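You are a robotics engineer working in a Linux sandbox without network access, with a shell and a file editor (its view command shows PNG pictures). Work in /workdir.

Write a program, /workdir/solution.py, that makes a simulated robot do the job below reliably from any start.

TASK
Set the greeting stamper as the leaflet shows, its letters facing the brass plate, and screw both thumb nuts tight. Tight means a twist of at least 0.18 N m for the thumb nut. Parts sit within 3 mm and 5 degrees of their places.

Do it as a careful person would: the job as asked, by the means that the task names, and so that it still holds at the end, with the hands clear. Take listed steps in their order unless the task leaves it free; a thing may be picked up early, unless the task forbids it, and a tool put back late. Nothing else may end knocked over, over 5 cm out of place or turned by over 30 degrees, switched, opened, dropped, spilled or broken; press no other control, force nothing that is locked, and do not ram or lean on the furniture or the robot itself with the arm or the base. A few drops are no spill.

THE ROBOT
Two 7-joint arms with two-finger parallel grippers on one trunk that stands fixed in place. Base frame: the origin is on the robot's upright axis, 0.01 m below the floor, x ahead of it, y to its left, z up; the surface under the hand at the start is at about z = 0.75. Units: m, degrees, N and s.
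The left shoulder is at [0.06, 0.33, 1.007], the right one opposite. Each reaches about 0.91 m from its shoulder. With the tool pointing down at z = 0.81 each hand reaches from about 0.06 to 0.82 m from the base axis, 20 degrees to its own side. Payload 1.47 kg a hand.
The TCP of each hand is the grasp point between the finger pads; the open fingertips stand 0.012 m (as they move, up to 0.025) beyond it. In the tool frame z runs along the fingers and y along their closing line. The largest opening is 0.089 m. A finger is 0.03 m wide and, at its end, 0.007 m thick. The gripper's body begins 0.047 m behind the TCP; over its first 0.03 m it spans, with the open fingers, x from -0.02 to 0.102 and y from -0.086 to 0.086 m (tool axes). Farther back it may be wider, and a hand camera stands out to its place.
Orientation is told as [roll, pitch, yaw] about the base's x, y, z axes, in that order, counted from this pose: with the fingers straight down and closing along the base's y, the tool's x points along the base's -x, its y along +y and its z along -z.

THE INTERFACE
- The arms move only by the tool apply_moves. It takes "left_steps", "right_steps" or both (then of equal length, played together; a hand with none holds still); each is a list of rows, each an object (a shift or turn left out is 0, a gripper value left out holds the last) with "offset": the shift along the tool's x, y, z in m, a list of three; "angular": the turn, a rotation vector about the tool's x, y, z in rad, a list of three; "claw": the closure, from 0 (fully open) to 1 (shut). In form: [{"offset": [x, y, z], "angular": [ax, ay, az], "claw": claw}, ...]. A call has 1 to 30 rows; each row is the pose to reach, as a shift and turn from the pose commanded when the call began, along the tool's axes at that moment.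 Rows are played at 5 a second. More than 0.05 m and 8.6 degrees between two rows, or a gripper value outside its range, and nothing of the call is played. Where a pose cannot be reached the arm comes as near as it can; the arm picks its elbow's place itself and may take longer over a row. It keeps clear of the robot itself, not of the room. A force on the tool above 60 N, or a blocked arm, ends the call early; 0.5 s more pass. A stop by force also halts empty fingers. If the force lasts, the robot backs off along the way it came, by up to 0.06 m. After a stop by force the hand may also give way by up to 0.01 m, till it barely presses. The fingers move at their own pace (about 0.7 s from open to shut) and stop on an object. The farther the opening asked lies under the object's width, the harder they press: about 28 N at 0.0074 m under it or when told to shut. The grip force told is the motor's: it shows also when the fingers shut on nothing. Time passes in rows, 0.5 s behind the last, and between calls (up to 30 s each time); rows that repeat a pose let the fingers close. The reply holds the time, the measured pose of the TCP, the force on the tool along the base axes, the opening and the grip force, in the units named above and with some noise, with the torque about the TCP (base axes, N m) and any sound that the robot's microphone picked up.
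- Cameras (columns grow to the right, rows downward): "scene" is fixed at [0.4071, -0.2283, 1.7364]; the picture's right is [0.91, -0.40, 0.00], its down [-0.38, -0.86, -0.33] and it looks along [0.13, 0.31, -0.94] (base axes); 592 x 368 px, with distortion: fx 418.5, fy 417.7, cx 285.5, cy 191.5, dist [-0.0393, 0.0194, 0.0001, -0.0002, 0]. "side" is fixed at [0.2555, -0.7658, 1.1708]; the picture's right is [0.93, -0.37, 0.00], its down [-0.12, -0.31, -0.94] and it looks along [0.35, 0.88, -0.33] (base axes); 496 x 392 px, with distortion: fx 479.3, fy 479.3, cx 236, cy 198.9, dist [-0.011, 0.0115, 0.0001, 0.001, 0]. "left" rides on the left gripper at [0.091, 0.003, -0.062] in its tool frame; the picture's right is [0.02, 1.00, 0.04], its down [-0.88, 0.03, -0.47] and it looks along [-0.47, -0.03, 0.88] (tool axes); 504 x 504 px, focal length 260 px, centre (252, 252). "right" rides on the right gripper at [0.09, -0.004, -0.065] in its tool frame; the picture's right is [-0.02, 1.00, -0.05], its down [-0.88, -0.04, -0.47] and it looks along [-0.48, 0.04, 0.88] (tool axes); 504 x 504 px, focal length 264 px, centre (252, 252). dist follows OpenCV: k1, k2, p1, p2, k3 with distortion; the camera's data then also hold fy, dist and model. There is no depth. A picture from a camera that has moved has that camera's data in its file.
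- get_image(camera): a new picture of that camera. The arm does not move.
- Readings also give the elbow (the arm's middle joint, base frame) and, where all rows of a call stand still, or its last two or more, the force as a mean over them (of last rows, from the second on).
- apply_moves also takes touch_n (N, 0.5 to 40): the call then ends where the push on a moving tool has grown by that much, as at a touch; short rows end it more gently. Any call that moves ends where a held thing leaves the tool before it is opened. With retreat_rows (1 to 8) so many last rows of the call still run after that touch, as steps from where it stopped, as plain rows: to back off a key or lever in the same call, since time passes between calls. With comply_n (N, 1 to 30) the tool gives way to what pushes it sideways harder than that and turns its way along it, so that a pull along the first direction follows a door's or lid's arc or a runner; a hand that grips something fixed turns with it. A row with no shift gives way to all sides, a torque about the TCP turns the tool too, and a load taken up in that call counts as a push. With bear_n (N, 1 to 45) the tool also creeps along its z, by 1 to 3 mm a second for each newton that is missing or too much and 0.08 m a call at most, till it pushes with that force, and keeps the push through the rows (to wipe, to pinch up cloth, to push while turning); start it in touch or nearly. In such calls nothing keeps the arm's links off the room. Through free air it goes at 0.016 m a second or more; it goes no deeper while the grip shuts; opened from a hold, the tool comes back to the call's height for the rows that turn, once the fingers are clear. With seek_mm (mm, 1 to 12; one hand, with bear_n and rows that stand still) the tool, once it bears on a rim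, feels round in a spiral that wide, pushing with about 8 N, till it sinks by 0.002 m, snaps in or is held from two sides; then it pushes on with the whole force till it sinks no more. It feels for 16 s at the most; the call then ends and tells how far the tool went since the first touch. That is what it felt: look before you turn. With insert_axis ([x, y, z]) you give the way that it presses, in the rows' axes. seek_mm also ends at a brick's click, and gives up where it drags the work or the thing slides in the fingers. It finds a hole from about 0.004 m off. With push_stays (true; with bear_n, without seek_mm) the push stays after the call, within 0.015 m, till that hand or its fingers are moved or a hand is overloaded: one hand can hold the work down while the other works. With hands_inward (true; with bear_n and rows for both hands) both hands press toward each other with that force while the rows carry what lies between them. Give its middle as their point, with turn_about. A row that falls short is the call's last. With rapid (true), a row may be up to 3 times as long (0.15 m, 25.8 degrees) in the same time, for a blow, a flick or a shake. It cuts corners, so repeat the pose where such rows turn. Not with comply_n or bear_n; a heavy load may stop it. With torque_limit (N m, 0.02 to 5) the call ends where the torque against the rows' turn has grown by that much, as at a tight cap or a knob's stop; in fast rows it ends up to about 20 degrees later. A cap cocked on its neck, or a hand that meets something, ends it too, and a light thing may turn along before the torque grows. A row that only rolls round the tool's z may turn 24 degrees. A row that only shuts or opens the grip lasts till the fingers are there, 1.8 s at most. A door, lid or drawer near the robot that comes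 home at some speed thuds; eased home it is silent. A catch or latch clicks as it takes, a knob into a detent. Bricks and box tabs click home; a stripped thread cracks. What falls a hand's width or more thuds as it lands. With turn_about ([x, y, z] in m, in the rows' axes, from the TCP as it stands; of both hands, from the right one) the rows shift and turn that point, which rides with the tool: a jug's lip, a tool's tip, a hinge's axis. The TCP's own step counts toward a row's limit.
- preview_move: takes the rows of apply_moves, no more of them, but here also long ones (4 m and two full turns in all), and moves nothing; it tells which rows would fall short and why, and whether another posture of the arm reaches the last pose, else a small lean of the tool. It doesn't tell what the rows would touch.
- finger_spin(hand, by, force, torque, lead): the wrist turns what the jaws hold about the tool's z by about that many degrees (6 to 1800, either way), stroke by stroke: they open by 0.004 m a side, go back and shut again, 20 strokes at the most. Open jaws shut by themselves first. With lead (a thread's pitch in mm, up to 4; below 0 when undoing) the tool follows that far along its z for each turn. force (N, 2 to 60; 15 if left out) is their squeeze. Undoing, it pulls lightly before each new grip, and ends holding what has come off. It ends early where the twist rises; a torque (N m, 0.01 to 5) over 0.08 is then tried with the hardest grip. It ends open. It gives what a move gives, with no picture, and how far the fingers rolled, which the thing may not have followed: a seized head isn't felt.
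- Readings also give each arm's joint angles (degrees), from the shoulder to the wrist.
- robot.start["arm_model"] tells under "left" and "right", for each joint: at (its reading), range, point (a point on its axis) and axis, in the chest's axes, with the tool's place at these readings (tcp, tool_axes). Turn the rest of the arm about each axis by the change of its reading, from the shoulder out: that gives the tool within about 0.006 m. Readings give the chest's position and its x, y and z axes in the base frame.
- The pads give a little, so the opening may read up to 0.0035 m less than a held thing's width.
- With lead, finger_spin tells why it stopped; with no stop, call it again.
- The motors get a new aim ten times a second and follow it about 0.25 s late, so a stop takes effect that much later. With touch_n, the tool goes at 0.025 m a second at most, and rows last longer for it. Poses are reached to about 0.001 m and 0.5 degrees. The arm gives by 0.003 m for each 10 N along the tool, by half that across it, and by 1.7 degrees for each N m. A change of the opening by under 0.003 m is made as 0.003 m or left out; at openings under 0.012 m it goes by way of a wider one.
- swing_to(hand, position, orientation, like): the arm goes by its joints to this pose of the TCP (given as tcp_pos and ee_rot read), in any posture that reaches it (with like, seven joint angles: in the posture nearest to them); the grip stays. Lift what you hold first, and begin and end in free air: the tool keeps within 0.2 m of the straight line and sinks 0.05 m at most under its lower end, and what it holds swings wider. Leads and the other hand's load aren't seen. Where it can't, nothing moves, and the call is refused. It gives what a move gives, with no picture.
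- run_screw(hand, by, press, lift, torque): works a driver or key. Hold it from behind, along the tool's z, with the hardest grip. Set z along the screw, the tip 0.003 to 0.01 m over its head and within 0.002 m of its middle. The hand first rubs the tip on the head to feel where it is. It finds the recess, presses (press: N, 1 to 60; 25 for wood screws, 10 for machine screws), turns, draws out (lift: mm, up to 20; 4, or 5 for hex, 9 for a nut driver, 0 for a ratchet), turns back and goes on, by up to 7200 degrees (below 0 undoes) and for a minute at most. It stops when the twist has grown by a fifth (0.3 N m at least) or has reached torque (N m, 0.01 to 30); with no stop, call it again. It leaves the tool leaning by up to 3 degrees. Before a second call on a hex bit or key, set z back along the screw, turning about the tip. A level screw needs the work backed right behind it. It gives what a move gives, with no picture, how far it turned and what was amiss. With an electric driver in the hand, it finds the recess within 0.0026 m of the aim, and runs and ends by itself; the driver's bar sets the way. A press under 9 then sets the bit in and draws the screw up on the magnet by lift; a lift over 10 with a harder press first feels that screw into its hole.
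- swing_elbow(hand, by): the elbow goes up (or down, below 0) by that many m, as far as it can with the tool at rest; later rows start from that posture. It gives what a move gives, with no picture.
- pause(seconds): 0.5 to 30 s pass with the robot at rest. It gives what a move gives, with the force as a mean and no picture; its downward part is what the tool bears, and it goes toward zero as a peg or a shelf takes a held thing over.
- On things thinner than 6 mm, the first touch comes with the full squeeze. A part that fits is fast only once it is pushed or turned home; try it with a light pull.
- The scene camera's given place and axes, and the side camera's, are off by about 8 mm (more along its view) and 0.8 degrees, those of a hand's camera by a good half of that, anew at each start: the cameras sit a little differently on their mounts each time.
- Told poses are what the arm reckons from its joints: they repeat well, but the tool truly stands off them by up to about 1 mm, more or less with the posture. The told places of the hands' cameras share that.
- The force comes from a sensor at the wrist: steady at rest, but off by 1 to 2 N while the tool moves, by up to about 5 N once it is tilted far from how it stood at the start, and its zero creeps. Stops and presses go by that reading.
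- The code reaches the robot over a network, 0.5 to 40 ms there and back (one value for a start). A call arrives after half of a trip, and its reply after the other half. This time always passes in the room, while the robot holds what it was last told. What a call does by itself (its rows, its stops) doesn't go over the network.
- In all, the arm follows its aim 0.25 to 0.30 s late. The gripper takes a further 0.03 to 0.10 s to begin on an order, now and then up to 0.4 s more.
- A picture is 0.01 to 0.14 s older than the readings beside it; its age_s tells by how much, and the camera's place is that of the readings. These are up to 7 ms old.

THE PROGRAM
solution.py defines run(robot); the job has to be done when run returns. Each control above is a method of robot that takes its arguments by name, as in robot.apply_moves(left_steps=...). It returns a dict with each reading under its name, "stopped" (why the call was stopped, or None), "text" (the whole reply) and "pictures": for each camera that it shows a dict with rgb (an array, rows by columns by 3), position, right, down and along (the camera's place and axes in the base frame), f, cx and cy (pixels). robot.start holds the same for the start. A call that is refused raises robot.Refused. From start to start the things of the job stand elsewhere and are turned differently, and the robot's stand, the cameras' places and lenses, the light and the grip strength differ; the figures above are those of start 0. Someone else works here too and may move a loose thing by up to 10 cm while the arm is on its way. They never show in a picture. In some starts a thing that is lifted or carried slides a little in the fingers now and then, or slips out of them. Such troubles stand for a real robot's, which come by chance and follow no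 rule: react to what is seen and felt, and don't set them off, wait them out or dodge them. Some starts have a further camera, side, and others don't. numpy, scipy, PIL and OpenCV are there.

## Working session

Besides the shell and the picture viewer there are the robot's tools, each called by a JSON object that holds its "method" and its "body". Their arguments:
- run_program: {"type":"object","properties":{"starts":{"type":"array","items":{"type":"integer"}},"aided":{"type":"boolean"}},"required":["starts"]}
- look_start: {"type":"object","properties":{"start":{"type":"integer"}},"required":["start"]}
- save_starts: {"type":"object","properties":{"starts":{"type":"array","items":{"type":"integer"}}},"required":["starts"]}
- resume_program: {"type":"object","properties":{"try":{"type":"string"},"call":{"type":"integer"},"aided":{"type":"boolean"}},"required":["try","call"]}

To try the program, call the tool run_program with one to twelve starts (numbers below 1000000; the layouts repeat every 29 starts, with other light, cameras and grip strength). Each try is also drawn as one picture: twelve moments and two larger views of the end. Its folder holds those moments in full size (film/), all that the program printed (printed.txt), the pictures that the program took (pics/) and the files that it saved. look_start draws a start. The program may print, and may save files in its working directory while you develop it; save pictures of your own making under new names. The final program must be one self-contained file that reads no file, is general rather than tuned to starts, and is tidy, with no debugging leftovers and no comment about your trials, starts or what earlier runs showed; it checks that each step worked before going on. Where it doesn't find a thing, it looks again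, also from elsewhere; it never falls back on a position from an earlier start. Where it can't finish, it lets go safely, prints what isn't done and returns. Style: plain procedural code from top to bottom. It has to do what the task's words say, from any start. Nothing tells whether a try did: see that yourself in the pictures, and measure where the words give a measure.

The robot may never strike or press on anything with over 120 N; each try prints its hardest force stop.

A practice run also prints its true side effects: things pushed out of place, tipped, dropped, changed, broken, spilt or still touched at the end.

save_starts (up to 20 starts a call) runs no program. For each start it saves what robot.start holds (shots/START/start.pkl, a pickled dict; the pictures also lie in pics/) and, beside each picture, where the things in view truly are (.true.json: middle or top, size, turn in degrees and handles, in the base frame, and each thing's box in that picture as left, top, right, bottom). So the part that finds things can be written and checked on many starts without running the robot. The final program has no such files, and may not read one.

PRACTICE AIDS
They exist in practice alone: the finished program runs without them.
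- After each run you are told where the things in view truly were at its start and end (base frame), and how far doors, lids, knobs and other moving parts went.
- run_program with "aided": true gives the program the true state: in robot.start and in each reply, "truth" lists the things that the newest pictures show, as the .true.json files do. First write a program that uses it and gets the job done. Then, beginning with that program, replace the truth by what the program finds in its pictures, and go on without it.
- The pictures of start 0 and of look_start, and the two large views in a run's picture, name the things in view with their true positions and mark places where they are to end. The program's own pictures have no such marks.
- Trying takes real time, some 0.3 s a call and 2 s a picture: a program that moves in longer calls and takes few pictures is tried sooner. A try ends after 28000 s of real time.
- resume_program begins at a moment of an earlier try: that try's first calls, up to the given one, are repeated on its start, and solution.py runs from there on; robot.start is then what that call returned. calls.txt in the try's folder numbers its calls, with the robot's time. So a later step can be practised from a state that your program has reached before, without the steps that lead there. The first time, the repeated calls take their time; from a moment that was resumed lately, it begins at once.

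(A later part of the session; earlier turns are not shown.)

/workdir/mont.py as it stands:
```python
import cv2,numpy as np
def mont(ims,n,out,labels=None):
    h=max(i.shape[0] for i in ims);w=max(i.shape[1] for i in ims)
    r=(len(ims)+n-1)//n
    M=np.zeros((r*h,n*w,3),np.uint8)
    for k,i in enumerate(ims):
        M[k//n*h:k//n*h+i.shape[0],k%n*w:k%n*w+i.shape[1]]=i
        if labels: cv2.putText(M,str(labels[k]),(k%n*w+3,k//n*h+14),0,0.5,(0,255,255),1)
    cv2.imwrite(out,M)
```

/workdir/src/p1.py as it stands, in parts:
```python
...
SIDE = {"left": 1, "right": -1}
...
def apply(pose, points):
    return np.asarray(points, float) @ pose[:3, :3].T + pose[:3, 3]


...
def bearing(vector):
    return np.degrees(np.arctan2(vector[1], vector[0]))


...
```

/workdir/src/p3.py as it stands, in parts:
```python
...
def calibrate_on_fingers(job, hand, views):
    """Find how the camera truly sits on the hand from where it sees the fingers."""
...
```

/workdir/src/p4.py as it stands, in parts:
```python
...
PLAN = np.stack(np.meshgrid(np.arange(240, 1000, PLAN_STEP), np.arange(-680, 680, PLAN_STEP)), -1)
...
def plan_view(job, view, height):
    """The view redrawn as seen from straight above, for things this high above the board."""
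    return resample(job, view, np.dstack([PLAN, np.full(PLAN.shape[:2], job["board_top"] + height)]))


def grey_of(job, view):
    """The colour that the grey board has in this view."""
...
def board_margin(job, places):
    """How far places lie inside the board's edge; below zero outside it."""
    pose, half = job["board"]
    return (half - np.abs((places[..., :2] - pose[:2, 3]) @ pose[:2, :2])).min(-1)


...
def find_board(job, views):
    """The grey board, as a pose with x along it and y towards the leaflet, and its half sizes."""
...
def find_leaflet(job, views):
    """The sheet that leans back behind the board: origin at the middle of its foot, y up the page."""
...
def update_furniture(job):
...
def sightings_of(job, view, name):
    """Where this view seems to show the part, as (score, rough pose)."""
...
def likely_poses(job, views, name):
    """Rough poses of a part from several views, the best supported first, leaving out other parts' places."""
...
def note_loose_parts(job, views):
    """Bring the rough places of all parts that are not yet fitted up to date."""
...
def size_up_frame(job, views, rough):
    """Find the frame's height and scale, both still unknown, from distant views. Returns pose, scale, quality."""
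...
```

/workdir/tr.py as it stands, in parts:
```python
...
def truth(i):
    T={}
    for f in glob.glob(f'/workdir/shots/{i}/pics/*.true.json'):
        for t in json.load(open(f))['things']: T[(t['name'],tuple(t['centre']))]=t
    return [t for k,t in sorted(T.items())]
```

```bash
cd /workdir && cat src/p4.py src/p6.py src/x1.py t1.py tr.py
```

```text
# ---------------------------------------------------------------- finding things

# Hue range, least saturation and least brightness, in a picture balanced so that the board is grey 100.
PAINTS = {"red": (-22, 9, 0.42, 35), "orange": (11, 29, 0.56, 70), "green": (85, 165, 0.2, 20),
          "blue": (200, 243, 0.3, 25), "purple": (248, 305, 0.25, 25)}
BLOCKS = [colour + " block" for colour in PAINTS]
NUTS = ["first nut", "second nut"]
PLAN_STEP = 2.0
PLAN = np.stack(np.meshgrid(np.arange(240, 1000, PLAN_STEP), np.arange(-680, 680, PLAN_STEP)), -1)


def hue_saturation_value(image, grey):
    hue, saturation, value = cv2.split(cv2.cvtColor((image * 100 / grey).astype(np.float32), cv2.COLOR_RGB2HSV))
    return (hue + 40) % 360 - 40, saturation, value


def paint_mask(image, grey, colour):
    hue, saturation, value = hue_saturation_value(image, grey)
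    low, high, least_saturation, least_value = PAINTS[colour]
    return ((hue > low) & (hue < high) & (saturation > least_saturation) & (value > least_value)).astype(np.uint8)


def resample(job, view, points):
    """The colours that a view shows at a grid of points, and where it shows them."""
    coarse = points[::3, ::3]
    seen = in_sight(job, view, coarse.reshape(-1, 3), margin=3).reshape(coarse.shape[:2]).astype(np.uint8)
    seen = cv2.resize(seen, points.shape[1::-1], interpolation=cv2.INTER_NEAREST) > 0
    return lookup(view["image"], project(job, view, points)), seen


def plan_view(job, view, height):
    """The view redrawn as seen from straight above, for things this high above the board."""
    return resample(job, view, np.dstack([PLAN, np.full(PLAN.shape[:2], job["board_top"] + height)]))


def grey_of(job, view):
    """The colour that the grey board has in this view."""
    if "grey" not in view:
        colours, seen = plan_view(job, view, 0)
        if "board" in job:
            seen &= board_margin(job, PLAN) > 12
        colours = colours[seen]
        if len(colours) > 1500:
            warmth = colours[:, 0] / (colours[:, 2] + 1)
            colours = colours[warmth <= np.percentile(warmth, 85 if "board" in job else 25)]
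            job["grey"][view["hand"]] = np.median(colours, 0)
        view["grey"] = job["grey"][view["hand"]]
    return view["grey"]


def board_margin(job, places):
    """How far places lie inside the board's edge; below zero outside it."""
    pose, half = job["board"]
    return (half - np.abs((places[..., :2] - pose[:2, 3]) @ pose[:2, :2])).min(-1)


def before_leaflet(job, places):
    if "leaflet" not in job:
        return board_margin(job, places) > 0
    sheet = job["leaflet"]
    return (places[..., :2] - sheet[:2, 3]) @ sheet[:2, 1] < 0


def find_board(job, views):
    """The grey board, as a pose with x along it and y towards the leaflet, and its half sizes."""
    votes = np.zeros(PLAN.shape[:2])
    for view in views:
        colours, seen = plan_view(job, view, 0)
        _, saturation, value = hue_saturation_value(cv2.blur(colours, (3, 3)), grey_of(job, view))
        votes += seen * np.where((saturation < 0.15) & (value > 50) & (value < 150), 1, -1)
    mask = cv2.morphologyEx((votes > 0).astype(np.uint8), cv2.MORPH_OPEN, np.ones((9, 9)))
    outlines = cv2.findContours(mask, cv2.RETR_EXTERNAL, cv2.CHAIN_APPROX_NONE)[0]
    if not outlines:
        return False
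    middle, size, angle = cv2.minAreaRect(max(outlines, key=cv2.contourArea))
    yaw = wrap(angle + 90 * (size[0] > size[1]), 180) - 90
    half = np.array([max(size), min(size)]) * PLAN_STEP / 2
    if not (300 < half[0] < 460 and 115 < half[1] < 185):
        return False
    job["board"] = shift(*PLAN[0, 0] + np.array(middle) * PLAN_STEP) @ turn(z=yaw), half
    for view in views:
        del view["grey"]
    return True


def find_leaflet(job, views):
    """The sheet that leans back behind the board: origin at the middle of its foot, y up the page."""
    def sheet(stack):
        return job["board"][0] @ shift(0, job["board"][1][1] + 25, job["board_top"] - 4) @ nudge(stack) @ turn(55)

    rim = np.vstack([line((-210, 0, 0), (210, 0, 0), 20, 0.03), line((210, 0, 0), (210, 315, 0), 16, 0.03),
                     line((-210, 315, 0), (-210, 0, 0), 16, 0.03)])
    inward = np.cross(UP, rim[:, 3:])
    values, contrast = np.zeros(6), 0
    for ranges, step, band in (((48, 120, 10), 6, 7), ((8, 8, 2), 1.5, 3)):
        trials = values + trial_grid((ranges[1], ranges[0], 0, 0, 0, ranges[2]), [step] * 5 + [step / 4])
        poses, scores, count = sheet(trials), np.zeros(len(trials)), 1
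        for view in views:
            seen = in_sight(job, view, apply(sheet(values), rim[:, :3]), margin=8)
            if seen.any():
                whiteness = cv2.blur((view["image"] / grey_of(job, view)).min(2), (3, 3))
                in_camera = inv(camera_of(job, view)) @ poses
                inner, outer = (lookup(whiteness, trace(view, np.c_[rim[:, :3] + inward * side, inward][seen],
                                                        in_camera)[0]) for side in (band, -band))
                scores += np.clip(inner - outer, -0.8, 0.8).sum(1)
                count += seen.sum()
        values, contrast = trials[np.argmax(scores)], scores.max() / count
    if contrast > 0.2:
        job["leaflet"] = sheet(values)
    return contrast > 0.2


def update_furniture(job):
    top = job["board_top"]
    job["furniture"] = [box((200, 1300), (-900, 900), (0, top - 6))]
    if "board" in job:
        pose, half = job["board"]
        job["furniture"].append((pose @ shift(z=top - 50), np.r_[half + 5, 50], False))
    if "leaflet" in job:
        job["furniture"].append((job["leaflet"] @ shift(0, 158, -36), np.array([215, 163, 40]), False))


def template_matches(feature, seen, draw, size, yaws, count):
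    """The best places of a drawn shape in a plan view, as (score, place, yaw)."""
    grid = np.stack(np.meshgrid(*[np.arange(-size, size + 0.1, PLAN_STEP)] * 2), -1)
    feature = np.where(seen, feature, 0).astype(np.float32)
    scores = []
    for yaw in yaws:
        inside, around = draw(*np.abs(grid @ turn(z=yaw)[:2, :2]).transpose(2, 0, 1))
        around &= ~inside
        kernel = (inside / inside.sum() - around / around.sum()).astype(np.float32)
        unseen = cv2.filter2D((~seen).astype(np.float32), -1, np.abs(kernel))
        scores.append(cv2.filter2D(feature, -1, kernel) - 0.5 * unseen)
    best, best_yaw, matches = np.max(scores, 0), np.argmax(scores, 0), []
    for _ in range(count):
        cell = np.unravel_index(np.argmax(best), best.shape)
        matches.append((best[cell], PLAN[cell], yaws[best_yaw[cell]]))
        best[norm(PLAN - PLAN[cell], axis=2) < 25] = -1
    return matches


def paint_blobs(job, view, colour):
    """The convex outlines of the patches of a block's paint."""
    mask = paint_mask(view["image"], grey_of(job, view), colour)
    mask = cv2.morphologyEx(cv2.medianBlur(mask, 3), cv2.MORPH_CLOSE, np.ones((5, 5)))
    hulls = [cv2.convexHull(outline) for outline in cv2.findContours(mask, cv2.RETR_EXTERNAL, cv2.CHAIN_APPROX_SIMPLE)[0]]
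    return [hull[:, 0].astype(np.float32) for hull in hulls if cv2.contourArea(hull) > 30]


def blob_middle(hull):
    moments = cv2.moments(hull)
    return np.array([moments["m10"], moments["m01"]]) / moments["m00"]


def block_sightings(job, view, name):
    """Patches of the block's paint that have a block's size, as (score, place of the head, outline)."""
    sightings, camera = [], camera_of(job, view)
    for hull in paint_blobs(job, view, name.split()[0]):
        place = on_plane(job, view, blob_middle(hull), job["board_top"] + 18)
        ray = apply(inv(camera), place)
        area = cv2.contourArea(hull) * (ray[2] / view["focal"]) ** 2 * unit(ray)[2] / job["scale"] ** 2
        roundness = 4 * np.pi * cv2.contourArea(hull) / cv2.arcLength(hull, True) ** 2
        if 150 < area < 1500 and roundness > 0.55 and before_leaflet(job, place) and place[0] > PLAN[0, 0, 0]:
            sightings.append((roundness - 0.4 * abs(np.log(area / 720)), place, hull))
    return sightings


def sightings_of(job, view, name):
    """Where this view seems to show the part, as (score, rough pose)."""
    kind, scale, top = kind_of(name), job["scale"], job["board_top"]
    if kind == "block":
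        return [(score, shift(*place[:2], top)) for score, place, _ in block_sightings(job, view, name)]
    colours, seen = plan_view(job, view, 11)
    hue, saturation, _ = hue_saturation_value(colours, grey_of(job, view))
    seen &= before_leaflet(job, PLAN)
    if kind == "nut":
        brass = np.clip(1.6 - np.abs(hue - 41) / 9, 0, 1) * np.clip((saturation - 0.35) / 0.35, 0, 1.2)
        matches = template_matches(brass, seen, lambda x, y: (np.hypot(x, y) < 13 * scale, np.hypot(x, y) < 21),
                                   22, [0], 4)
    else:
        wood = np.clip((saturation - 0.1) / 0.2, 0, 1) * (np.abs(hue - 22) < 25)
        half_width = 23 if kind == "frame" else 14

        def draw(x, y):
            x, y = x / scale, y / scale
            return ((x < 94) & (y < half_width) & ((kind == "cover") | (x > 58) | (y > 9)),
                    (x < 104) & (y < half_width + 10))

        matches = template_matches(wood, seen, draw, 116, np.arange(0, 180, 5), 2)
    return [(score, shift(*place, top) @ turn(z=yaw)) for score, place, yaw in matches if score > 0.12]


def likely_poses(job, views, name):
    """Rough poses of a part from several views, the best supported first, leaving out other parts' places."""
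    sightings = sorted((found for view in views for found in sightings_of(job, view, name)), key=lambda s: -s[0])
    rivals = {"nut": NUTS + ["orange block"], "cover": ["frame"]}.get(kind_of(name), [])
    taken = [job["parts"][other][:2, 3] for other in rivals if other != name and other in job["parts"]]
    groups = []
    for score, pose in sightings:
        near = [group for group in groups if apart(group[1], pose)[0] < 25]
        if near:
            near[0][0] += 0.3 * score ** 2
        elif all(norm(pose[:2, 3] - place) > (45 if name == "cover" else 18) for place in taken):
            groups.append([score, pose])
    return [pose for _, pose in sorted(groups, key=lambda group: -group[0])]


def survey(job, hand):
    """Look over one side of the table from high up, with the fingers open and shut."""
    views = []
    for x, y, roll, lean, opening in ((500, 260, 40, -8, FULL_OPENING), (640, 300, 35, 8, 0),
                                      (640, 90, 32, 20, FULL_OPENING), (500, 60, 32, -5, FULL_OPENING)):
        if abs(opening_of(job, hand) - opening) > 1:
            set_opening(job, hand, opening)
        if travel(job, hand, upright_tool(job, hand, (x, y * SIDE[hand], job["board_top"] + 250), roll, lean)):
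            views.append(take_view(job, hand))
    return views


def viewpoints(job, point, height, hands=SIDE):
    """A hand, and its free poses at this height over a point, by wrist roll. It leans if the point is far."""
    solids = other_solids(job) + job["furniture"]
    hands = sorted(hands, key=lambda hand: norm(point - job["shoulder"][hand]))
    for hand, (extra, lean) in itertools.product(hands, itertools.product((0, 30, 60), (0, 10, 20, 30, 40))):
        points = hand_points(job, hand, FULL_OPENING)
        poses = {roll: upright_tool(job, hand, point, roll, lean) @ shift(z=-height - extra)
                 for roll in range(40, 321, 20)}
        poses = {roll: pose for roll, pose in poses.items()
                 if reachable(job, hand, pose) and clearance(apply(pose, points), solids) > 14}
        if len(poses) > 7:
            return hand, poses
    return hands[0], {}


def look_from(job, hand, pose):
    """Go there and take a view with open fingers. Returns a list of that view, empty if the way was blocked."""
    if not travel(job, hand, pose):
        return []
    if opening_of(job, hand) < FULL_OPENING - 1:
        set_opening(job, hand, FULL_OPENING)
    return [take_view(job, hand)]


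def views_around(job, point, height):
    """Yield the growing list of close views of a point, from up to three sides."""
    hand, poses = viewpoints(job, point, height)
    rolls = (60, 180, 300) if job["reply"][hand + "_joint angles"][6] < 0 else (300, 180, 60)
    views = []
    for wanted in rolls if poses else ():
        views += look_from(job, hand, poses[min(poses, key=lambda roll: abs(roll - wanted))])
        if views:
            yield views


def views_across(job, pose, height, hands=SIDE):
    """Views of both long sides of the frame."""
    hand, poses = viewpoints(job, pose[:3, 3], height, hands)
    sides = [max(poses, key=lambda roll: side * poses[roll][:3, 0] @ pose[:3, 1]) for side in (-1, 1) if poses]
    now = job["reply"][hand + "_joint angles"][6] + 180
    return [view for roll in sorted(sides, key=lambda r: abs(r - now)) for view in look_from(job, hand, poses[roll])]


def head_from_outlines(job, outlines, place):
    """The pose of the box that fits the head's outlines, given as (view, hull). Its sides are not told apart."""
    corners = np.array(list(itertools.product((-1, 1), repeat=3))) * HEAD_HALF * job["scale"]
    ways = circle(0, 1, 0, 32)[:, :2].T
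    extents = [(hull @ ways).max(0) + 0.3 for _, hull in outlines]
    cameras = [inv(camera_of(job, view)) for view, _ in outlines]

    def misses(values, start):
        pose = shift(*place) @ nudge(values) @ start
        return np.concatenate([(to_pixels(view, apply(camera @ pose, corners)) @ ways).max(0) - extent
                               for (view, _), camera, extent in zip(outlines, cameras, extents)])

    starts = [turn(z=yaw) @ face for face in (turn(), turn(x=90), turn(y=90)) for yaw in (0, 45, 90, 135)]
    fits = [least_squares(misses, np.zeros(6), args=(start,), loss="soft_l1", x_scale=[3, 3, 3, 10, 10, 10], max_nfev=25)
            for start in starts]
    best = np.argmin([fit.cost for fit in fits])
    return shift(*place) @ nudge(fits[best].x) @ starts[best]


def lettering_misfit(job, views, name, pose):
    """How badly the block's letters, plain faces and bare shank agree with the views if it has this pose."""
    u, v = trial_grid((1, 1), (0.2, 0.2)).T
    one = np.ones(len(u))
    patches = [("letter", (0, 0, 1), np.c_[6.5 * u, 9 * v, BLOCK_TOP * one])]
    for side in (-1, 1):
        patches += [("plain" if side > 0 else "letter", (0, side, 0), np.c_[4.5 * u, side * 14 * one, 22.5 + 4.5 * v]),
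                    ("plain", (side, 0, 0), np.c_[side * 11 * one, 9 * u, 22.5 + 4.5 * v]),
                    ("bare", (0, side, 0), np.c_[6 * u, side * 11.1 * one, 8 + 4 * v]),
                    ("bare", (side, 0, 0), np.c_[side * 9.1 * one, 8 * u, 8 + 4 * v])]
    patches.append(("rubber", (0, 0, -1), np.c_[6 * u, 8 * v, 0 * one]))
    misfit = 0.0
    for view, (look, normal, points) in itertools.product(views, patches):
        eye = apply(inv(pose), camera_of(job, view)[:3, 3]) / job["scale"]
        places = apply(pose, points * job["scale"])
        seen = ~hidden(eye, points, SHAPES["block"]["solids"], -0.2) & in_sight(job, view, places, other_solids(job, name))
        weight = (unit(eye - points.mean(0)) @ normal - 0.12) * seen.mean()
        if weight > 0.02:
            colours, grey = lookup(view["image"], project(job, view, places[seen])[None]), grey_of(job, view)
            painted = paint_mask(colours, grey, name.split()[0])
            white = np.mean((hue_saturation_value(colours, grey)[1] < 0.3) & (painted == 0))
            lettered = min(white / 0.15, 1)
            misfit += weight * {"letter": 1 - lettered, "plain": lettered, "rubber": lettered,
                                "bare": painted.mean() + white / 2}[look]
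    return misfit


def fit_block(job, views, name, place):
    """The block's full pose from views of several sides, or None if they leave it in doubt."""
    outlines = []
    for view in views:
        near = [found for found in block_sightings(job, view, name) if norm(found[1][:2] - place[:2]) < 45]
        if near:
            outlines.append((view, max(near, key=lambda found: found[0])[2]))
    if len(outlines) < 2:
        return None
    head = head_from_outlines(job, outlines, place)
    views = [view for view, _ in outlines]
    poses = [head @ flip @ shift(z=-HEAD_MIDDLE * job["scale"]) for flip in (turn(), turn(x=180), turn(y=180), turn(z=180))]
    misfits = np.array([lettering_misfit(job, views, name, pose) for pose in poses])
    best, second = np.argsort(misfits)[:2]
    pose, quality = fit_part(job, views, name, poses[best], [0] * 6, (1, 1, 1, 3, 3, 3), shift(*head[:3, 3]))
    if quality < 0.45 or misfits[second] - misfits[best] < 0.1:
        return None
    flat = resting_flat(job, name, pose)
    return flat if apart(flat, pose)[1] < 5 else pose


def middle_of(job, name, pose):
    """The middle of the piece of a part that is gripped."""
    height = {"block": HEAD_MIDDLE, "nut": 8.5, "cover": 45, "frame": 9}[kind_of(name)]
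    return apply(pose, (0, 0, height * job["scale"]))


def resting_flat(job, name, pose):
    """The pose turned about its middle until its most nearly upright axis is upright."""
    axis = pose[:3, np.argmax(np.abs(pose[2, :3]))]
    middle = middle_of(job, name, pose)
    return shift(*middle) @ turn(*-lean_of(axis * np.sign(axis[2]))) @ shift(*-middle) @ pose


def examine(job, name, rough):
    """Look closely at where a part seems to be. If it is there, note its exact pose and return True."""
    kind = kind_of(name)
    job["parts"][name] = rough
    for views in views_around(job, middle_of(job, name, rough), {"frame": 110, "cover": 60}.get(kind, 55)):
        if kind == "block":
            sightings = block_sightings(job, views[-1], name)
            if len(views) == 1 and not any(norm(place[:2] - rough[:2, 3]) < 50 for _, place, _ in sightings):
                break
            pose = fit_block(job, views, name, middle_of(job, name, rough))
        else:
            fits = [fit_part(job, views, name, moved_to(rough, [*rough[:2, 3], floor]),
                             (10, 10, 0, 0, 0, 0 if kind == "nut" else 4), (9, 9, 1, 0, 0, 0 if kind == "nut" else 4))
                    for floor in floors_at(job, rough[:3, 3])]
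            pose, quality = max(fits, key=lambda fit: fit[1])
            if quality < 0.3:
                break
            if quality < 0.55 or len(views) < 2:
                continue
        if pose is not None:
            job["parts"][name] = pose
            return True
    del job["parts"][name]
    return False


def floors_at(job, place):
    """The heights at which a thing may stand there: on the board, on the table, or near the edge either."""
    margin = board_margin(job, place)
    return [job["board_top"]] * int(margin > -15) + [job["board_top"] - 6 * job["scale"]] * int(margin < 10)


def note_loose_parts(job, views):
    """Bring the rough places of all parts that are not yet fitted up to date."""
    for name in BLOCKS + ["cover"] + NUTS:
        if name not in job["fitted"]:
            poses = likely_poses(job, views, name)[:1]
            if poses and (name not in job["parts"] or apart(poses[0], job["parts"][name])[0] > 30):
                job["parts"][name] = poses[0]


def locate(job, name):
    """Find a loose part exactly: where it was last seen, or else anywhere on the table."""
    if name in job["parts"] and examine(job, name, job["parts"][name]):
        return True
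    for _ in range(2):
        views = survey(job, "left") + survey(job, "right")
        note_loose_parts(job, views)
        if any(examine(job, name, rough) for rough in likely_poses(job, views, name)[:4]):
            return True
    return False


def plate_score(job, views, pose):
    """How much more the middle of the frame's -y side looks like brass than its ends do."""
    x, z = np.meshgrid(np.arange(-80, 81.0, 2), np.arange(5, 12.0))
    points = apply(pose, np.dstack([x, 0 * x - 23.5, z]) * job["scale"])
    view = max(views, key=lambda v: -unit(camera_of(job, v)[:3, 3] - pose[:3, 3]) @ pose[:3, 1])
    seen = in_sight(job, view, points.reshape(-1, 3), other_solids(job, "frame")).reshape(x.shape)
    colours = lookup(view["image"], project(job, view, points)) / grey_of(job, view)
    yellowness = (colours[..., 1] - colours[..., 2]) / (colours[..., 1] + 0.05)
    middle, ends = yellowness[seen & (np.abs(x) < 24)], yellowness[seen & (np.abs(x) > 38)]
    return np.median(middle) - np.median(ends) if min(len(middle), len(ends)) > 20 else 0.0


def calibrate_on_frame(job, hand, views, pose):
    """Fit the frame's pose, the parts' scale and the camera's seat together. Returns the pose, or None."""
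    fingers, seat = finger_sights(job["surveys"][hand]), job["camera"][hand]
    sights = [(view, visible_edges(job, view, "frame", pose)) for view in views]
    sights = [(view, samples) for view, samples in sights if len(samples) > 120]

    def place(stack):
        from_tool = inv(nudge(stack[:, :6]) @ seat)
        frame = shift(*pose[:3, 3]) @ nudge(stack[:, 6:12]) @ moved_to(pose, np.zeros(3))
        frame[:, :3, :3] *= job["scale"] * (1 + stack[:, 12, None, None] / 100)
        return [from_tool @ inv(view["tool"]) @ frame for view, _ in sights] + [from_tool] * len(fingers)

    spread = np.array([0.2, 0.2, 0.2, 0.2, 0.6, 0.2, 5, 5, 9, 0.1, 0.1, 3, 5])
    values, quality = fit_edges(sights + fingers, place, np.zeros(13), spread, (3, 3, 2, 2, 1.5))
    if quality < 0.6 or len(sights) < 3:
        return None
    job["camera"][hand] = nudge(values[:6]) @ seat
    job["scale"] *= 1 + values[12] / 100
    return shift(*pose[:3, 3] + values[6:9]) @ turn(z=values[11]) @ moved_to(pose, np.zeros(3))


def size_up_frame(job, views, rough):
    """Find the frame's height and scale, both still unknown, from distant views. Returns pose, scale, quality."""
    sights = [(view, visible_edges(job, view, "frame", rough)) for view in views]
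    sights = [(view, samples) for view, samples in sights if len(samples) > 120]
    if len(sights) < 2:
        return rough, 1.0, 0.0
    cameras = [inv(camera_of(job, view)) @ rough for view, _ in sights]

    def place(stack):
        frame = nudge(stack[:, :6])
        frame[:, :3, :3] *= 1 + stack[:, 6, None, None] / 100
        return [camera @ frame for camera in cameras]

    trials = trial_grid((15, 12, 21, 0, 0, 4, 8), (3, 3, 3, 1, 1, 2, 4))
    values = search_edges([(view, samples[::3]) for view, samples in sights], place, trials)
    values, quality = fit_edges(sights, place, values, np.array([20, 20, 20, 0, 0, 5, 10]), (3, 2, 2, 1.5))
    return rough @ nudge(values[:6]), 1 + values[6] / 100, quality


def read_leaflet(job, view):
    """The blocks' names from left to right as steps 2 to 4 draw them, or None if that is not plain to see."""
    x, y = np.meshgrid(np.arange(-100, 200.0), np.arange(178, 250.0))
    colours, seen = resample(job, view, apply(job["leaflet"], np.dstack([x, y, 0 * x])))
    if seen.mean() < 0.97:
        return None
    paper = np.percentile(colours.reshape(-1, 3), 75, axis=0)
    found = []
    for colour in PAINTS:
        cover = cv2.blur(paint_mask(colours, paper / 1.9, colour).astype(np.float32), (20, 28))
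        peak = cover > 0.9 * cover.max()
        if cover.max() < 0.25:
            return None
        found.append((x[peak].mean(), y[peak].mean(), np.ptp(x[peak]), colour + " block"))
    across, heights, widths, order = zip(*sorted(found))
    return list(order) if min(np.diff(across)) > 12 and np.ptp(heights) < 25 and max(widths) < 20 else None


def leaflet_viewpoints(job):
    """Yield hands and poses that face the leaflet's upper row of pictures."""
    solids = other_solids(job) + job["furniture"]
    for distance, along in ((270, 50), (330, 50), (300, 0)):
        row = apply(job["leaflet"], (along, 255, 0))
        for hand in sorted(SIDE, key=lambda h: norm(row - job["shoulder"][h])):
            tool = upright_tool(job, hand, row, 35, 32)
            camera = tool @ job["camera"][hand]
            tool = shift(*row - camera[:3, 3] - distance * camera[:3, 2]) @ tool
            if reachable(job, hand, tool) and clearance(apply(tool, hand_points(job, hand, FULL_OPENING)), solids) > 30:
                yield hand, tool


# ---------------------------------------------------------------- the job

def begin(robot):
    start = robot.start
    job = {"robot": robot, "reply": start, "scale": 1.0, "board_top": 750.0, "parts": {}, "fitted": {},
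           "grey": {hand: np.full(3, 115.0) for hand in SIDE}, "surveys": {}, "shoulder": {}}
    job["aim"] = {hand: tool_pose(job, hand) for hand in SIDE}
    job["told_camera"] = {}
    for hand in SIDE:
        picture = robot.get_image(camera=hand)["pictures"][hand]
        job["told_camera"][hand] = inv(job["aim"][hand]) @ told_camera(picture)
        job["shoulder"][hand] = 1000 * (np.array(start["chest position"]) + start["arm_model"][hand]["point"][0])
    job["camera"] = dict(job["told_camera"])
    update_furniture(job)
    return job


def study_table(job):
    """Calibrate the cameras and find the board, the frame, the leaflet and, roughly, the loose parts."""
    for hand in SIDE:
        park(job, hand)
    for hand in SIDE:
        job["surveys"][hand] = survey(job, hand)
        if not calibrate_on_fingers(job, hand, job["surveys"][hand]):
            return False
    views = job["surveys"]["left"] + job["surveys"]["right"]
    if not find_board(job, views):
        return False
    for rough in likely_poses(job, views, "frame")[:4]:
        pose, scale, quality = size_up_frame(job, views, rough)
        if quality > 0.6:
            job["parts"]["frame"], job["scale"], job["board_top"] = pose, scale, pose[2, 3]
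            break
    if "frame" not in job["parts"] or not find_board(job, views) or not find_leaflet(job, views):
        return False
    update_furniture(job)
    note_loose_parts(job, views)
    return True


import pickle
def run(robot):
    job=begin(robot)
    for hand in SIDE: park(job,hand)
    for hand in SIDE:
        job['surveys'][hand]=survey(job,hand)
        if len(job['surveys'][hand])<4: print('short',hand)
    for v in job['surveys']['left']+job['surveys']['right']: v['image']=v['image'].astype('f2')
    del job['robot']; job['reply']={k:v for k,v in job['reply'].items() if k!='pictures'}
    pickle.dump(job,open('job.pkl','wb'))
exec(''.join(open(f'src/p{i}.py').read() for i in (1,2,3)))
import pickle,time
np.set_printoptions(precision=2,suppress=True,linewidth=170)
cal,g=pickle.load(open('cal2.pkl','rb'))
def mkjob(s):
    st=pickle.load(open(f'shots/{s}/start.pkl','rb'))
    job=dict(reply=st,scale=1,parts={},board_top=750,furniture=[])
    job['told_camera']={h:inv(tool_pose(job,h))@told_camera(st['pictures'][h]) for h in SIDE};job['camera']=dict(job['told_camera'])
    job['shoulder']={h:np.array([60,330*SIDE[h],1007.]) for h in SIDE}
    return job
if __name__=='__main__':
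  for s in (1,2,6,13):
    D=pickle.load(open(f'runs/004_start{s}/data.pkl','rb'));job=mkjob(s)
    for h in SIDE:
        A=[d for d in D if d['h']==h]
        V=[make_view(job,h,A[i]['pic']) for i in(0,5,3)];V[2]['opening']=0
        t=time.time();ok=calibrate_on_fingers(job,h,V);E=job['camera'][h]@inv(job['told_camera'][h])
        print(s,h,ok,np.r_[E[:3,3],rotation_vector(E)]-cal[s,h][5:11],'%.1f'%(time.time()-t),np.array(posture(job,h,tool_pose(job,h))[1:]),job['reply'][h+'_joint angles'][5:])
import json,glob
def truth(i):
    T={}
    for f in glob.glob(f'/workdir/shots/{i}/pics/*.true.json'):
        for t in json.load(open(f))['things']: T[(t['name'],tuple(t['centre']))]=t
    return [t for k,t in sorted(T.items())]
```

```bash
cd /workdir && python -c "
from tr import truth
for t in truth(0): print(t)
" | cut -c1-260; cat > t2.py <<'EOF'
exec(''.join(open(f'src/p{i}.py').read() for i in (1,2,3,4)))
import pickle,time,sys
from tr import truth
np.set_printoptions(precision=1,suppress=True,linewidth=170)
def load(s):
    job=pickle.load(open(f'runs/007_start{s}/job.pkl','rb'))
    for v in job['surveys']['left']+job['surveys']['right']: v['image']=v['image'].astype('f4')
    return job
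def study(job,s):
    T=truth(s);t=time.time()
    for h in SIDE:
        if not calibrate_on_fingers(job,h,job['surveys'][h]): print('cal fail',h)
    views=job['surveys']['left']+job['surveys']['right']
    ok=find_board(job,views); print(s,'board',ok,job.get('board') and (job['board'][0][:2,3],round(bearing(job['board'][0][:3,0]),1),job['board'][1]),'%.1fs'%(time.time()-t))
    for rough in likely_poses(job, views, "frame")[:4]:
        pose, scale, quality = size_up_frame(job, views, rough)
        print('  frame',rough[:3,3],round(bearing(rough[:3,0])),'->',pose[:3,3],round(bearing(pose[:3,0]),1),'%.3f q%.2f'%(scale,quality),'%.1fs'%(time.time()-t))
        if quality > 0.6:
            job["parts"]["frame"], job["scale"], job["board_top"] = pose, scale, pose[2, 3]
            break
    ok=find_board(job,views); print('  board',ok,(job['board'][0][:2,3],round(bearing(job['board'][0][:3,0]),1),job['board'][1]))
    ok=find_leaflet(job,views); print('  leaflet',ok,ok and (apply(job['leaflet'],(0,158,0)),round(bearing(job['leaflet'][:3,0]),1)),'%.1fs'%(time.time()-t))
    update_furniture(job); note_loose_parts(job,views)
    print('  found',{n:(p[:2,3].round().tolist(),round(bearing(p[:3,0]))) for n,p in job['parts'].items()},'%.1fs'%(time.time()-t))
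    print('  truth',[(x['name'],[round(c*1000) for c in x['centre']]) for x in T])
if __name__=='__main__':
    for s in map(int,sys.argv[1:]):
        job=load(s);study(job,s)
EOF
python t2.py 0 3
```

```text
{'name': 'blue type block', 'centre': [0.512, 0.138, 0.772], 'size': [0.023, 0.03, 0.032], 'yaw': 0.0, 'tilt': 0, 'foot_top_z': [0.756, 0.788], 'box': [170, 250, 191, 269]}
{'name': 'green type block', 'centre': [0.556, -0.285, 0.772], 'size': [0.023, 0.03, 0.032], 'yaw': -3.0, 'tilt': 0, 'foot_top_z': [0.756, 0.788]}
{'name': 'orange type block', 'centre': [0.608, 0.257, 0.772], 'size': [0.023, 0.03, 0.032], 'yaw': 77.0, 'tilt': 0, 'foot_top_z': [0.756, 0.788], 'box': [241, 294, 257, 316]}
{'name': 'purple type block', 'centre': [0.464, 0.249, 0.761], 'size': [0.023, 0.03, 0.032], 'yaw': -32.0, 'tilt': 90, 'foot_top_z': [0.75, 0.773], 'box': [235, 218, 258, 244]}
{'name': 'red type block', 'centre': [0.572, -0.219, 0.772], 'size': [0.023, 0.03, 0.032], 'yaw': 14.0, 'tilt': 0, 'foot_top_z': [0.756, 0.788], 'box': [0, 273, 11, 291]}
{'name': 'stamper cover', 'centre': [0.717, 0.049, 0.785], 'size': [0.199, 0.032, 0.059], 'yaw': -23.0, 'tilt': 0, 'foot_top_z': [0.756, 0.815], 'box': [137, 302, 172, 370]}
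{'name': 'stamper frame', 'centre': [0.675, 0.197, 0.782], 'size': [0.199, 0.049, 0.053], 'yaw': -4.0, 'tilt': 0, 'foot_top_z': [0.756, 0.809], 'box': [207, 285, 235, 373]}
{'name': 'stamper parts board', 'centre': [0.666, 0.023, 0.753], 'size': [0.78, 0.304, 0.006], 'yaw': -85.0, 'tilt': 0, 'foot_top_z': [0.75, 0.756], 'box': [0, 240, 332, 371]}
{'name': 'thumb nut', 'centre': [0.752, -0.17, 0.763], 'size': [0.028, 0.028, 0.014], 'yaw': -96.0, 'tilt': 0, 'foot_top_z': [0.756, 0.769], 'box': [50, 342, 65, 354]}
{'name': 'thumb nut', 'centre': [0.754, -0.282, 0.763], 'size': [0.028, 0.028, 0.014], 'yaw': -148.0, 'tilt': 0, 'foot_top_z': [0.756, 0.769], 'box': [1, 341, 17, 353]}
0 board True (array([669.4,  24.4]), np.float64(-85.1), array([392.3, 154.2])) 1.5s
  frame [672. 196. 750.] 175 -> [676.7 197.7 755.2] 175.8 1.067 q0.75 9.4s
  board True (array([666.1,  23.8]), np.float64(-85.2), array([389.6, 152.2]))
  leaflet True (array([932.2,  71.7, 880.6]), np.float64(-84.2)) 10.3s
  found {'frame': ([677.0, 198.0], 176), 'red block': ([576.0, -222.0], 0), 'orange block': ([616.0, 263.0], 0), 'green block': ([559.0, -286.0], 0), 'blue block': ([514.0, 144.0], 0), 'purple block': ([458.0, 249.0], 0), 'cover': ([716.0, 50.0], 155), 'first nut': ([752.0, -170.0], 0), 'second nut': ([754.0, -282.0], 0)} 16.9s
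  truth [('blue type block', [512, 138, 772]), ('green type block', [556, -285, 772]), ('orange type block', [608, 257, 772]), ('purple type block', [464, 249, 761]), ('red type block', [572, -219, 772]), ('stamper cover', [717, 49, 785]), ('stamper frame', [675, 197, 782]), ('stamper parts board', [666, 23, 753]), ('thumb nut', [752, -170, 763]), ('thumb nut', [754, -282, 763])]
3 board True (array([715.8,  30.1]), np.float64(-104.6), array([364.3, 139.2])) 1.4s
  frame [736. 118. 750.] 60 -> [743.8 117.3 737.9] 62.7 0.991 q0.76 9.1s
  board True (array([726.5,  30.7]), np.float64(-104.9), array([370.9, 143.8]))
  leaflet True (array([979.8, -44. , 863.3]), np.float64(-102.7)) 10.1s
  found {'frame': ([744.0, 117.0], 63), 'red block': ([785.0, 303.0], 0), 'orange block': ([536.0, -218.0], 0), 'green block': ([662.0, 317.0], 0), 'blue block': ([566.0, -93.0], 0), 'purple block': ([628.0, 104.0], 0), 'cover': ([866.0, -10.0], 75), 'first nut': ([648.0, -224.0], 0), 'second nut': ([726.0, -56.0], 0)} 16.9s
  truth [('blue type block', [564, -91, 752]), ('green type block', [657, 312, 752]), ('orange type block', [536, -215, 752]), ('purple type block', [623, 107, 752]), ('red type block', [779, 302, 752]), ('stamper cover', [765, -78, 765]), ('stamper frame', [743, 117, 762]), ('stamper parts board', [727, 31, 734]), ('thumb nut', [649, -224, 744]), ('thumb nut', [729, -55, 744])]
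```

```bash
cd /workdir && cat > t2.py <<'EOF'
exec(''.join(open(f'src/p{i}.py').read() for i in (1,2,3,4)))
import pickle,time,sys
from tr import truth
np.set_printoptions(precision=1,suppress=True,linewidth=170)
def load(s):
    job=pickle.load(open(f'runs/007_start{s}/job.pkl','rb'))
    for v in job['surveys']['left']+job['surveys']['right']: v['image']=v['image'].astype('f4')
    return job
def tname(n): return {'frame':'stamper frame','cover':'stamper cover'}.get(n) or ('thumb nut' if 'nut' in n else n.replace('block','type block'))
def err(T,n,p): return min(norm(np.array(x['centre'][:2])*1000-p[:2,3]) for x in T if x['name']==tname(n))
def study(job,s):
    T=truth(s);t=time.time()
    for h in SIDE:
        if not calibrate_on_fingers(job,h,job['surveys'][h]): print('cal fail',h)
    views=job['surveys']['left']+job['surveys']['right']
    ok=find_board(job,views)
    F=[x for x in T if x['name']=='stamper frame'][0]
    for rough in likely_poses(job, views, "frame")[:4]:
        pose, scale, quality = size_up_frame(job, views, rough)
        print(s,ok,'frame %.1f dz %.1f scale %.3f/%.3f q%.2f'%(err(T,'frame',pose),pose[2,3]-F['foot_top_z'][0]*1000,scale,F['size'][0]/.188,quality))
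        if quality > 0.6:
            job["parts"]["frame"], job["scale"], job["board_top"] = pose, scale, pose[2, 3]
            break
    ok=find_board(job,views),find_leaflet(job,views)
    update_furniture(job); note_loose_parts(job,views)
    print('  ',ok,{n.split()[0]:round(err(T,n,p)) for n,p in job['parts'].items()},'%.1fs'%(time.time()-t))
    pickle.dump({k:v for k,v in job.items() if k!='surveys'},open(f'runs/007_start{s}/studied.pkl','wb'))
def studied(s):
    job=load(s);job.update(pickle.load(open(f'runs/007_start{s}/studied.pkl','rb')));return job
if __name__=='__main__':
    for s in map(int,sys.argv[1:]):
        job=load(s);study(job,s)
EOF
(python t2.py 0 3 7 12 > a.txt & python t2.py 16 22 26 27 > b.txt; wait; cat a.txt b.txt)
```

```text
0 True frame 1.8 dz -0.8 scale 1.067/1.059 q0.75
   (True, np.True_) {'frame': 2, 'red': 5, 'orange': 10, 'green': 3, 'blue': 6, 'purple': 6, 'cover': 1, 'first': 0, 'second': 0} 17.7s
3 True frame 0.9 dz 0.9 scale 0.991/0.989 q0.76
   (True, np.True_) {'frame': 1, 'red': 6, 'orange': 3, 'green': 7, 'blue': 3, 'purple': 5, 'cover': 122, 'first': 1, 'second': 3} 17.5s
7 True frame 1.8 dz 0.5 scale 1.045/1.048 q0.84
   (True, np.True_) {'frame': 2, 'red': 4, 'orange': 5, 'green': 3, 'blue': 1, 'purple': 3, 'cover': 6, 'first': 4, 'second': 5} 17.1s
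12 True frame 0.4 dz 0.2 scale 1.029/1.027 q0.89
   (True, np.True_) {'frame': 0, 'red': 3, 'orange': 1, 'green': 6, 'blue': 7, 'purple': 8, 'cover': 2, 'first': 2, 'second': 1} 17.3s
16 True frame 1.0 dz -0.3 scale 1.019/1.016 q0.95
   (True, np.True_) {'frame': 1, 'red': 8, 'orange': 9, 'green': 3, 'blue': 4, 'purple': 4, 'cover': 216, 'first': 0, 'second': 1} 16.8s
22 True frame 0.9 dz -1.3 scale 1.061/1.064 q0.75
   (True, np.True_) {'frame': 1, 'red': 1, 'orange': 2, 'green': 6, 'blue': 8, 'purple': 7, 'cover': 3, 'first': 3, 'second': 6} 17.6s
26 True frame 1.0 dz 1.6 scale 0.946/0.947 q0.79
   (True, np.True_) {'frame': 1, 'red': 1, 'orange': 2, 'green': 4, 'blue': 2, 'purple': 3, 'cover': 8, 'first': 7, 'second': 4} 17.7s
27 True frame 0.8 dz -1.9 scale 0.944/0.941 q0.89
   (True, np.True_) {'frame': 1, 'red': 0, 'orange': 2, 'green': 3, 'blue': 7, 'purple': 5, 'cover': 4, 'first': 2, 'second': 3} 17.3s
```

```bash
cd /workdir && cat > t3.py <<'EOF'
from t2 import *
from mont import mont
import os
ims=[]
for s in (3,16):
    job=studied(s);views=job['surveys']['left']+job['surveys']['right']
    print(s,[x['centre'] for x in truth(s) if 'cover' in x['name']])
    for v in views: print([(round(float(sc),2),p[:2,3].round().tolist(),round(bearing(p[:3,0]))) for sc,p in sightings_of(job,v,'cover')])
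    A=[];
    for v in views:
        c,seen=plan_view(job,v,11);c=c*110/grey_of(job,v);c[~seen]=np.nan;A.append(c)
    M=np.nan_to_num(np.nanmedian(A,0))
    ims.append(np.clip(np.rot90(M,1)[:,::-1],0,255).astype('u1'))
from PIL import Image
Image.fromarray(np.vstack(ims)).save('v/a.png')
EOF
rm -f v/*.png; python t3.py 2>&1 | grep -v Warn
```

```text
  M=np.nan_to_num(np.nanmedian(A,0))
3 [[0.765, -0.078, 0.765]]
[(0.42, [576.0, 104.0], 75), (0.42, [586.0, 142.0], 75)]
[(0.6, [890.0, 92.0], 75), (0.57, [898.0, 116.0], 75)]
[(0.74, [866.0, -10.0], 75), (0.73, [858.0, -44.0], 75)]
[(0.72, [870.0, 12.0], 75), (0.71, [862.0, -18.0], 75)]
[(0.5, [750.0, -100.0], 70), (0.44, [530.0, -84.0], 75)]
[(0.71, [848.0, -92.0], 75), (0.69, [842.0, -118.0], 75)]
[(0.73, [760.0, -78.0], 70), (0.73, [854.0, -52.0], 75)]
[(0.64, [856.0, -28.0], 75), (0.63, [758.0, -78.0], 70)]
16 [[0.684, 0.212, 0.766]]
[(0.68, [680.0, 212.0], 90), (0.53, [680.0, 238.0], 90)]
[(0.76, [682.0, 212.0], 95), (0.66, [792.0, 140.0], 90)]
[(0.72, [682.0, 212.0], 95), (0.69, [794.0, 26.0], 90)]
[(0.66, [678.0, 210.0], 95), (0.65, [790.0, 20.0], 90)]
[(0.45, [486.0, -110.0], 90), (0.42, [632.0, -244.0], 0)]
[(0.5, [798.0, -128.0], 90), (0.42, [798.0, -154.0], 90)]
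[(0.68, [794.0, 18.0], 90), (0.67, [794.0, 44.0], 90)]
[(0.62, [792.0, 10.0], 90), (0.6, [794.0, -16.0], 90)]
```

View /workdir/v/a.png

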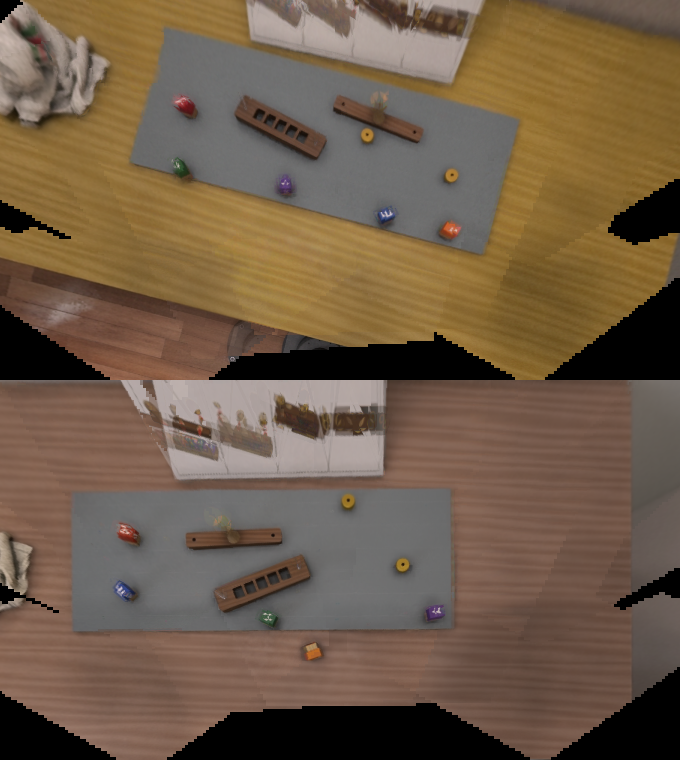

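```bash
cd /workdir && python - <<'EOF'
s=open('src/p4.py').read()
s=s.replace("""        half_width = 23 if kind == "frame" else 14
""","""        margin = board_margin(job, PLAN)
        beside_board = seen & (np.abs(margin + 40) < 25)
        if beside_board.any():
            table = np.median(colours[beside_board], 0)
            wood *= (margin > 12) | (norm(colours - table, axis=2) > 0.25 * norm(table))
        half_width = 23 if kind == "frame" else 14
""")
open('src/p4.py','w').write(s)
EOF
(python t2.py 0 3 7 12 > a.txt & python t2.py 16 22 26 27 > b.txt; wait; cat a.txt b.txt)
```

```text
0 True frame 1.8 dz -0.8 scale 1.067/1.059 q0.75
   (True, np.True_) {'frame': 2, 'red': 5, 'orange': 10, 'green': 3, 'blue': 6, 'purple': 6, 'cover': 1, 'first': 0, 'second': 0} 17.6s
3 True frame 0.9 dz 0.9 scale 0.991/0.989 q0.76
   (True, np.True_) {'frame': 1, 'red': 6, 'orange': 3, 'green': 7, 'blue': 3, 'purple': 5, 'cover': 5, 'first': 1, 'second': 3} 17.4s
7 True frame 1.8 dz 0.5 scale 1.045/1.048 q0.84
   (True, np.True_) {'frame': 2, 'red': 4, 'orange': 5, 'green': 3, 'blue': 1, 'purple': 3, 'cover': 6, 'first': 4, 'second': 5} 16.9s
12 True frame 0.4 dz 0.2 scale 1.029/1.027 q0.89
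   (True, np.True_) {'frame': 0, 'red': 3, 'orange': 1, 'green': 6, 'blue': 7, 'purple': 8, 'cover': 5, 'first': 2, 'second': 1} 17.2s
16 True frame 1.0 dz -0.3 scale 1.019/1.016 q0.95
   (True, np.True_) {'frame': 1, 'red': 8, 'orange': 9, 'green': 3, 'blue': 4, 'purple': 4, 'cover': 2, 'first': 0, 'second': 1} 16.9s
22 True frame 0.9 dz -1.3 scale 1.061/1.064 q0.75
   (True, np.True_) {'frame': 1, 'red': 1, 'orange': 2, 'green': 6, 'blue': 8, 'purple': 7, 'cover': 3, 'first': 3, 'second': 6} 17.9s
26 True frame 1.0 dz 1.6 scale 0.946/0.947 q0.79
   (True, np.True_) {'frame': 1, 'red': 1, 'orange': 2, 'green': 4, 'blue': 2, 'purple': 3, 'cover': 6, 'first': 7, 'second': 4} 17.5s
27 True frame 0.8 dz -1.9 scale 0.944/0.941 q0.89
   (True, np.True_) {'frame': 1, 'red': 0, 'orange': 2, 'green': 3, 'blue': 7, 'purple': 5, 'cover': 4, 'first': 2, 'second': 3} 17.2s
```

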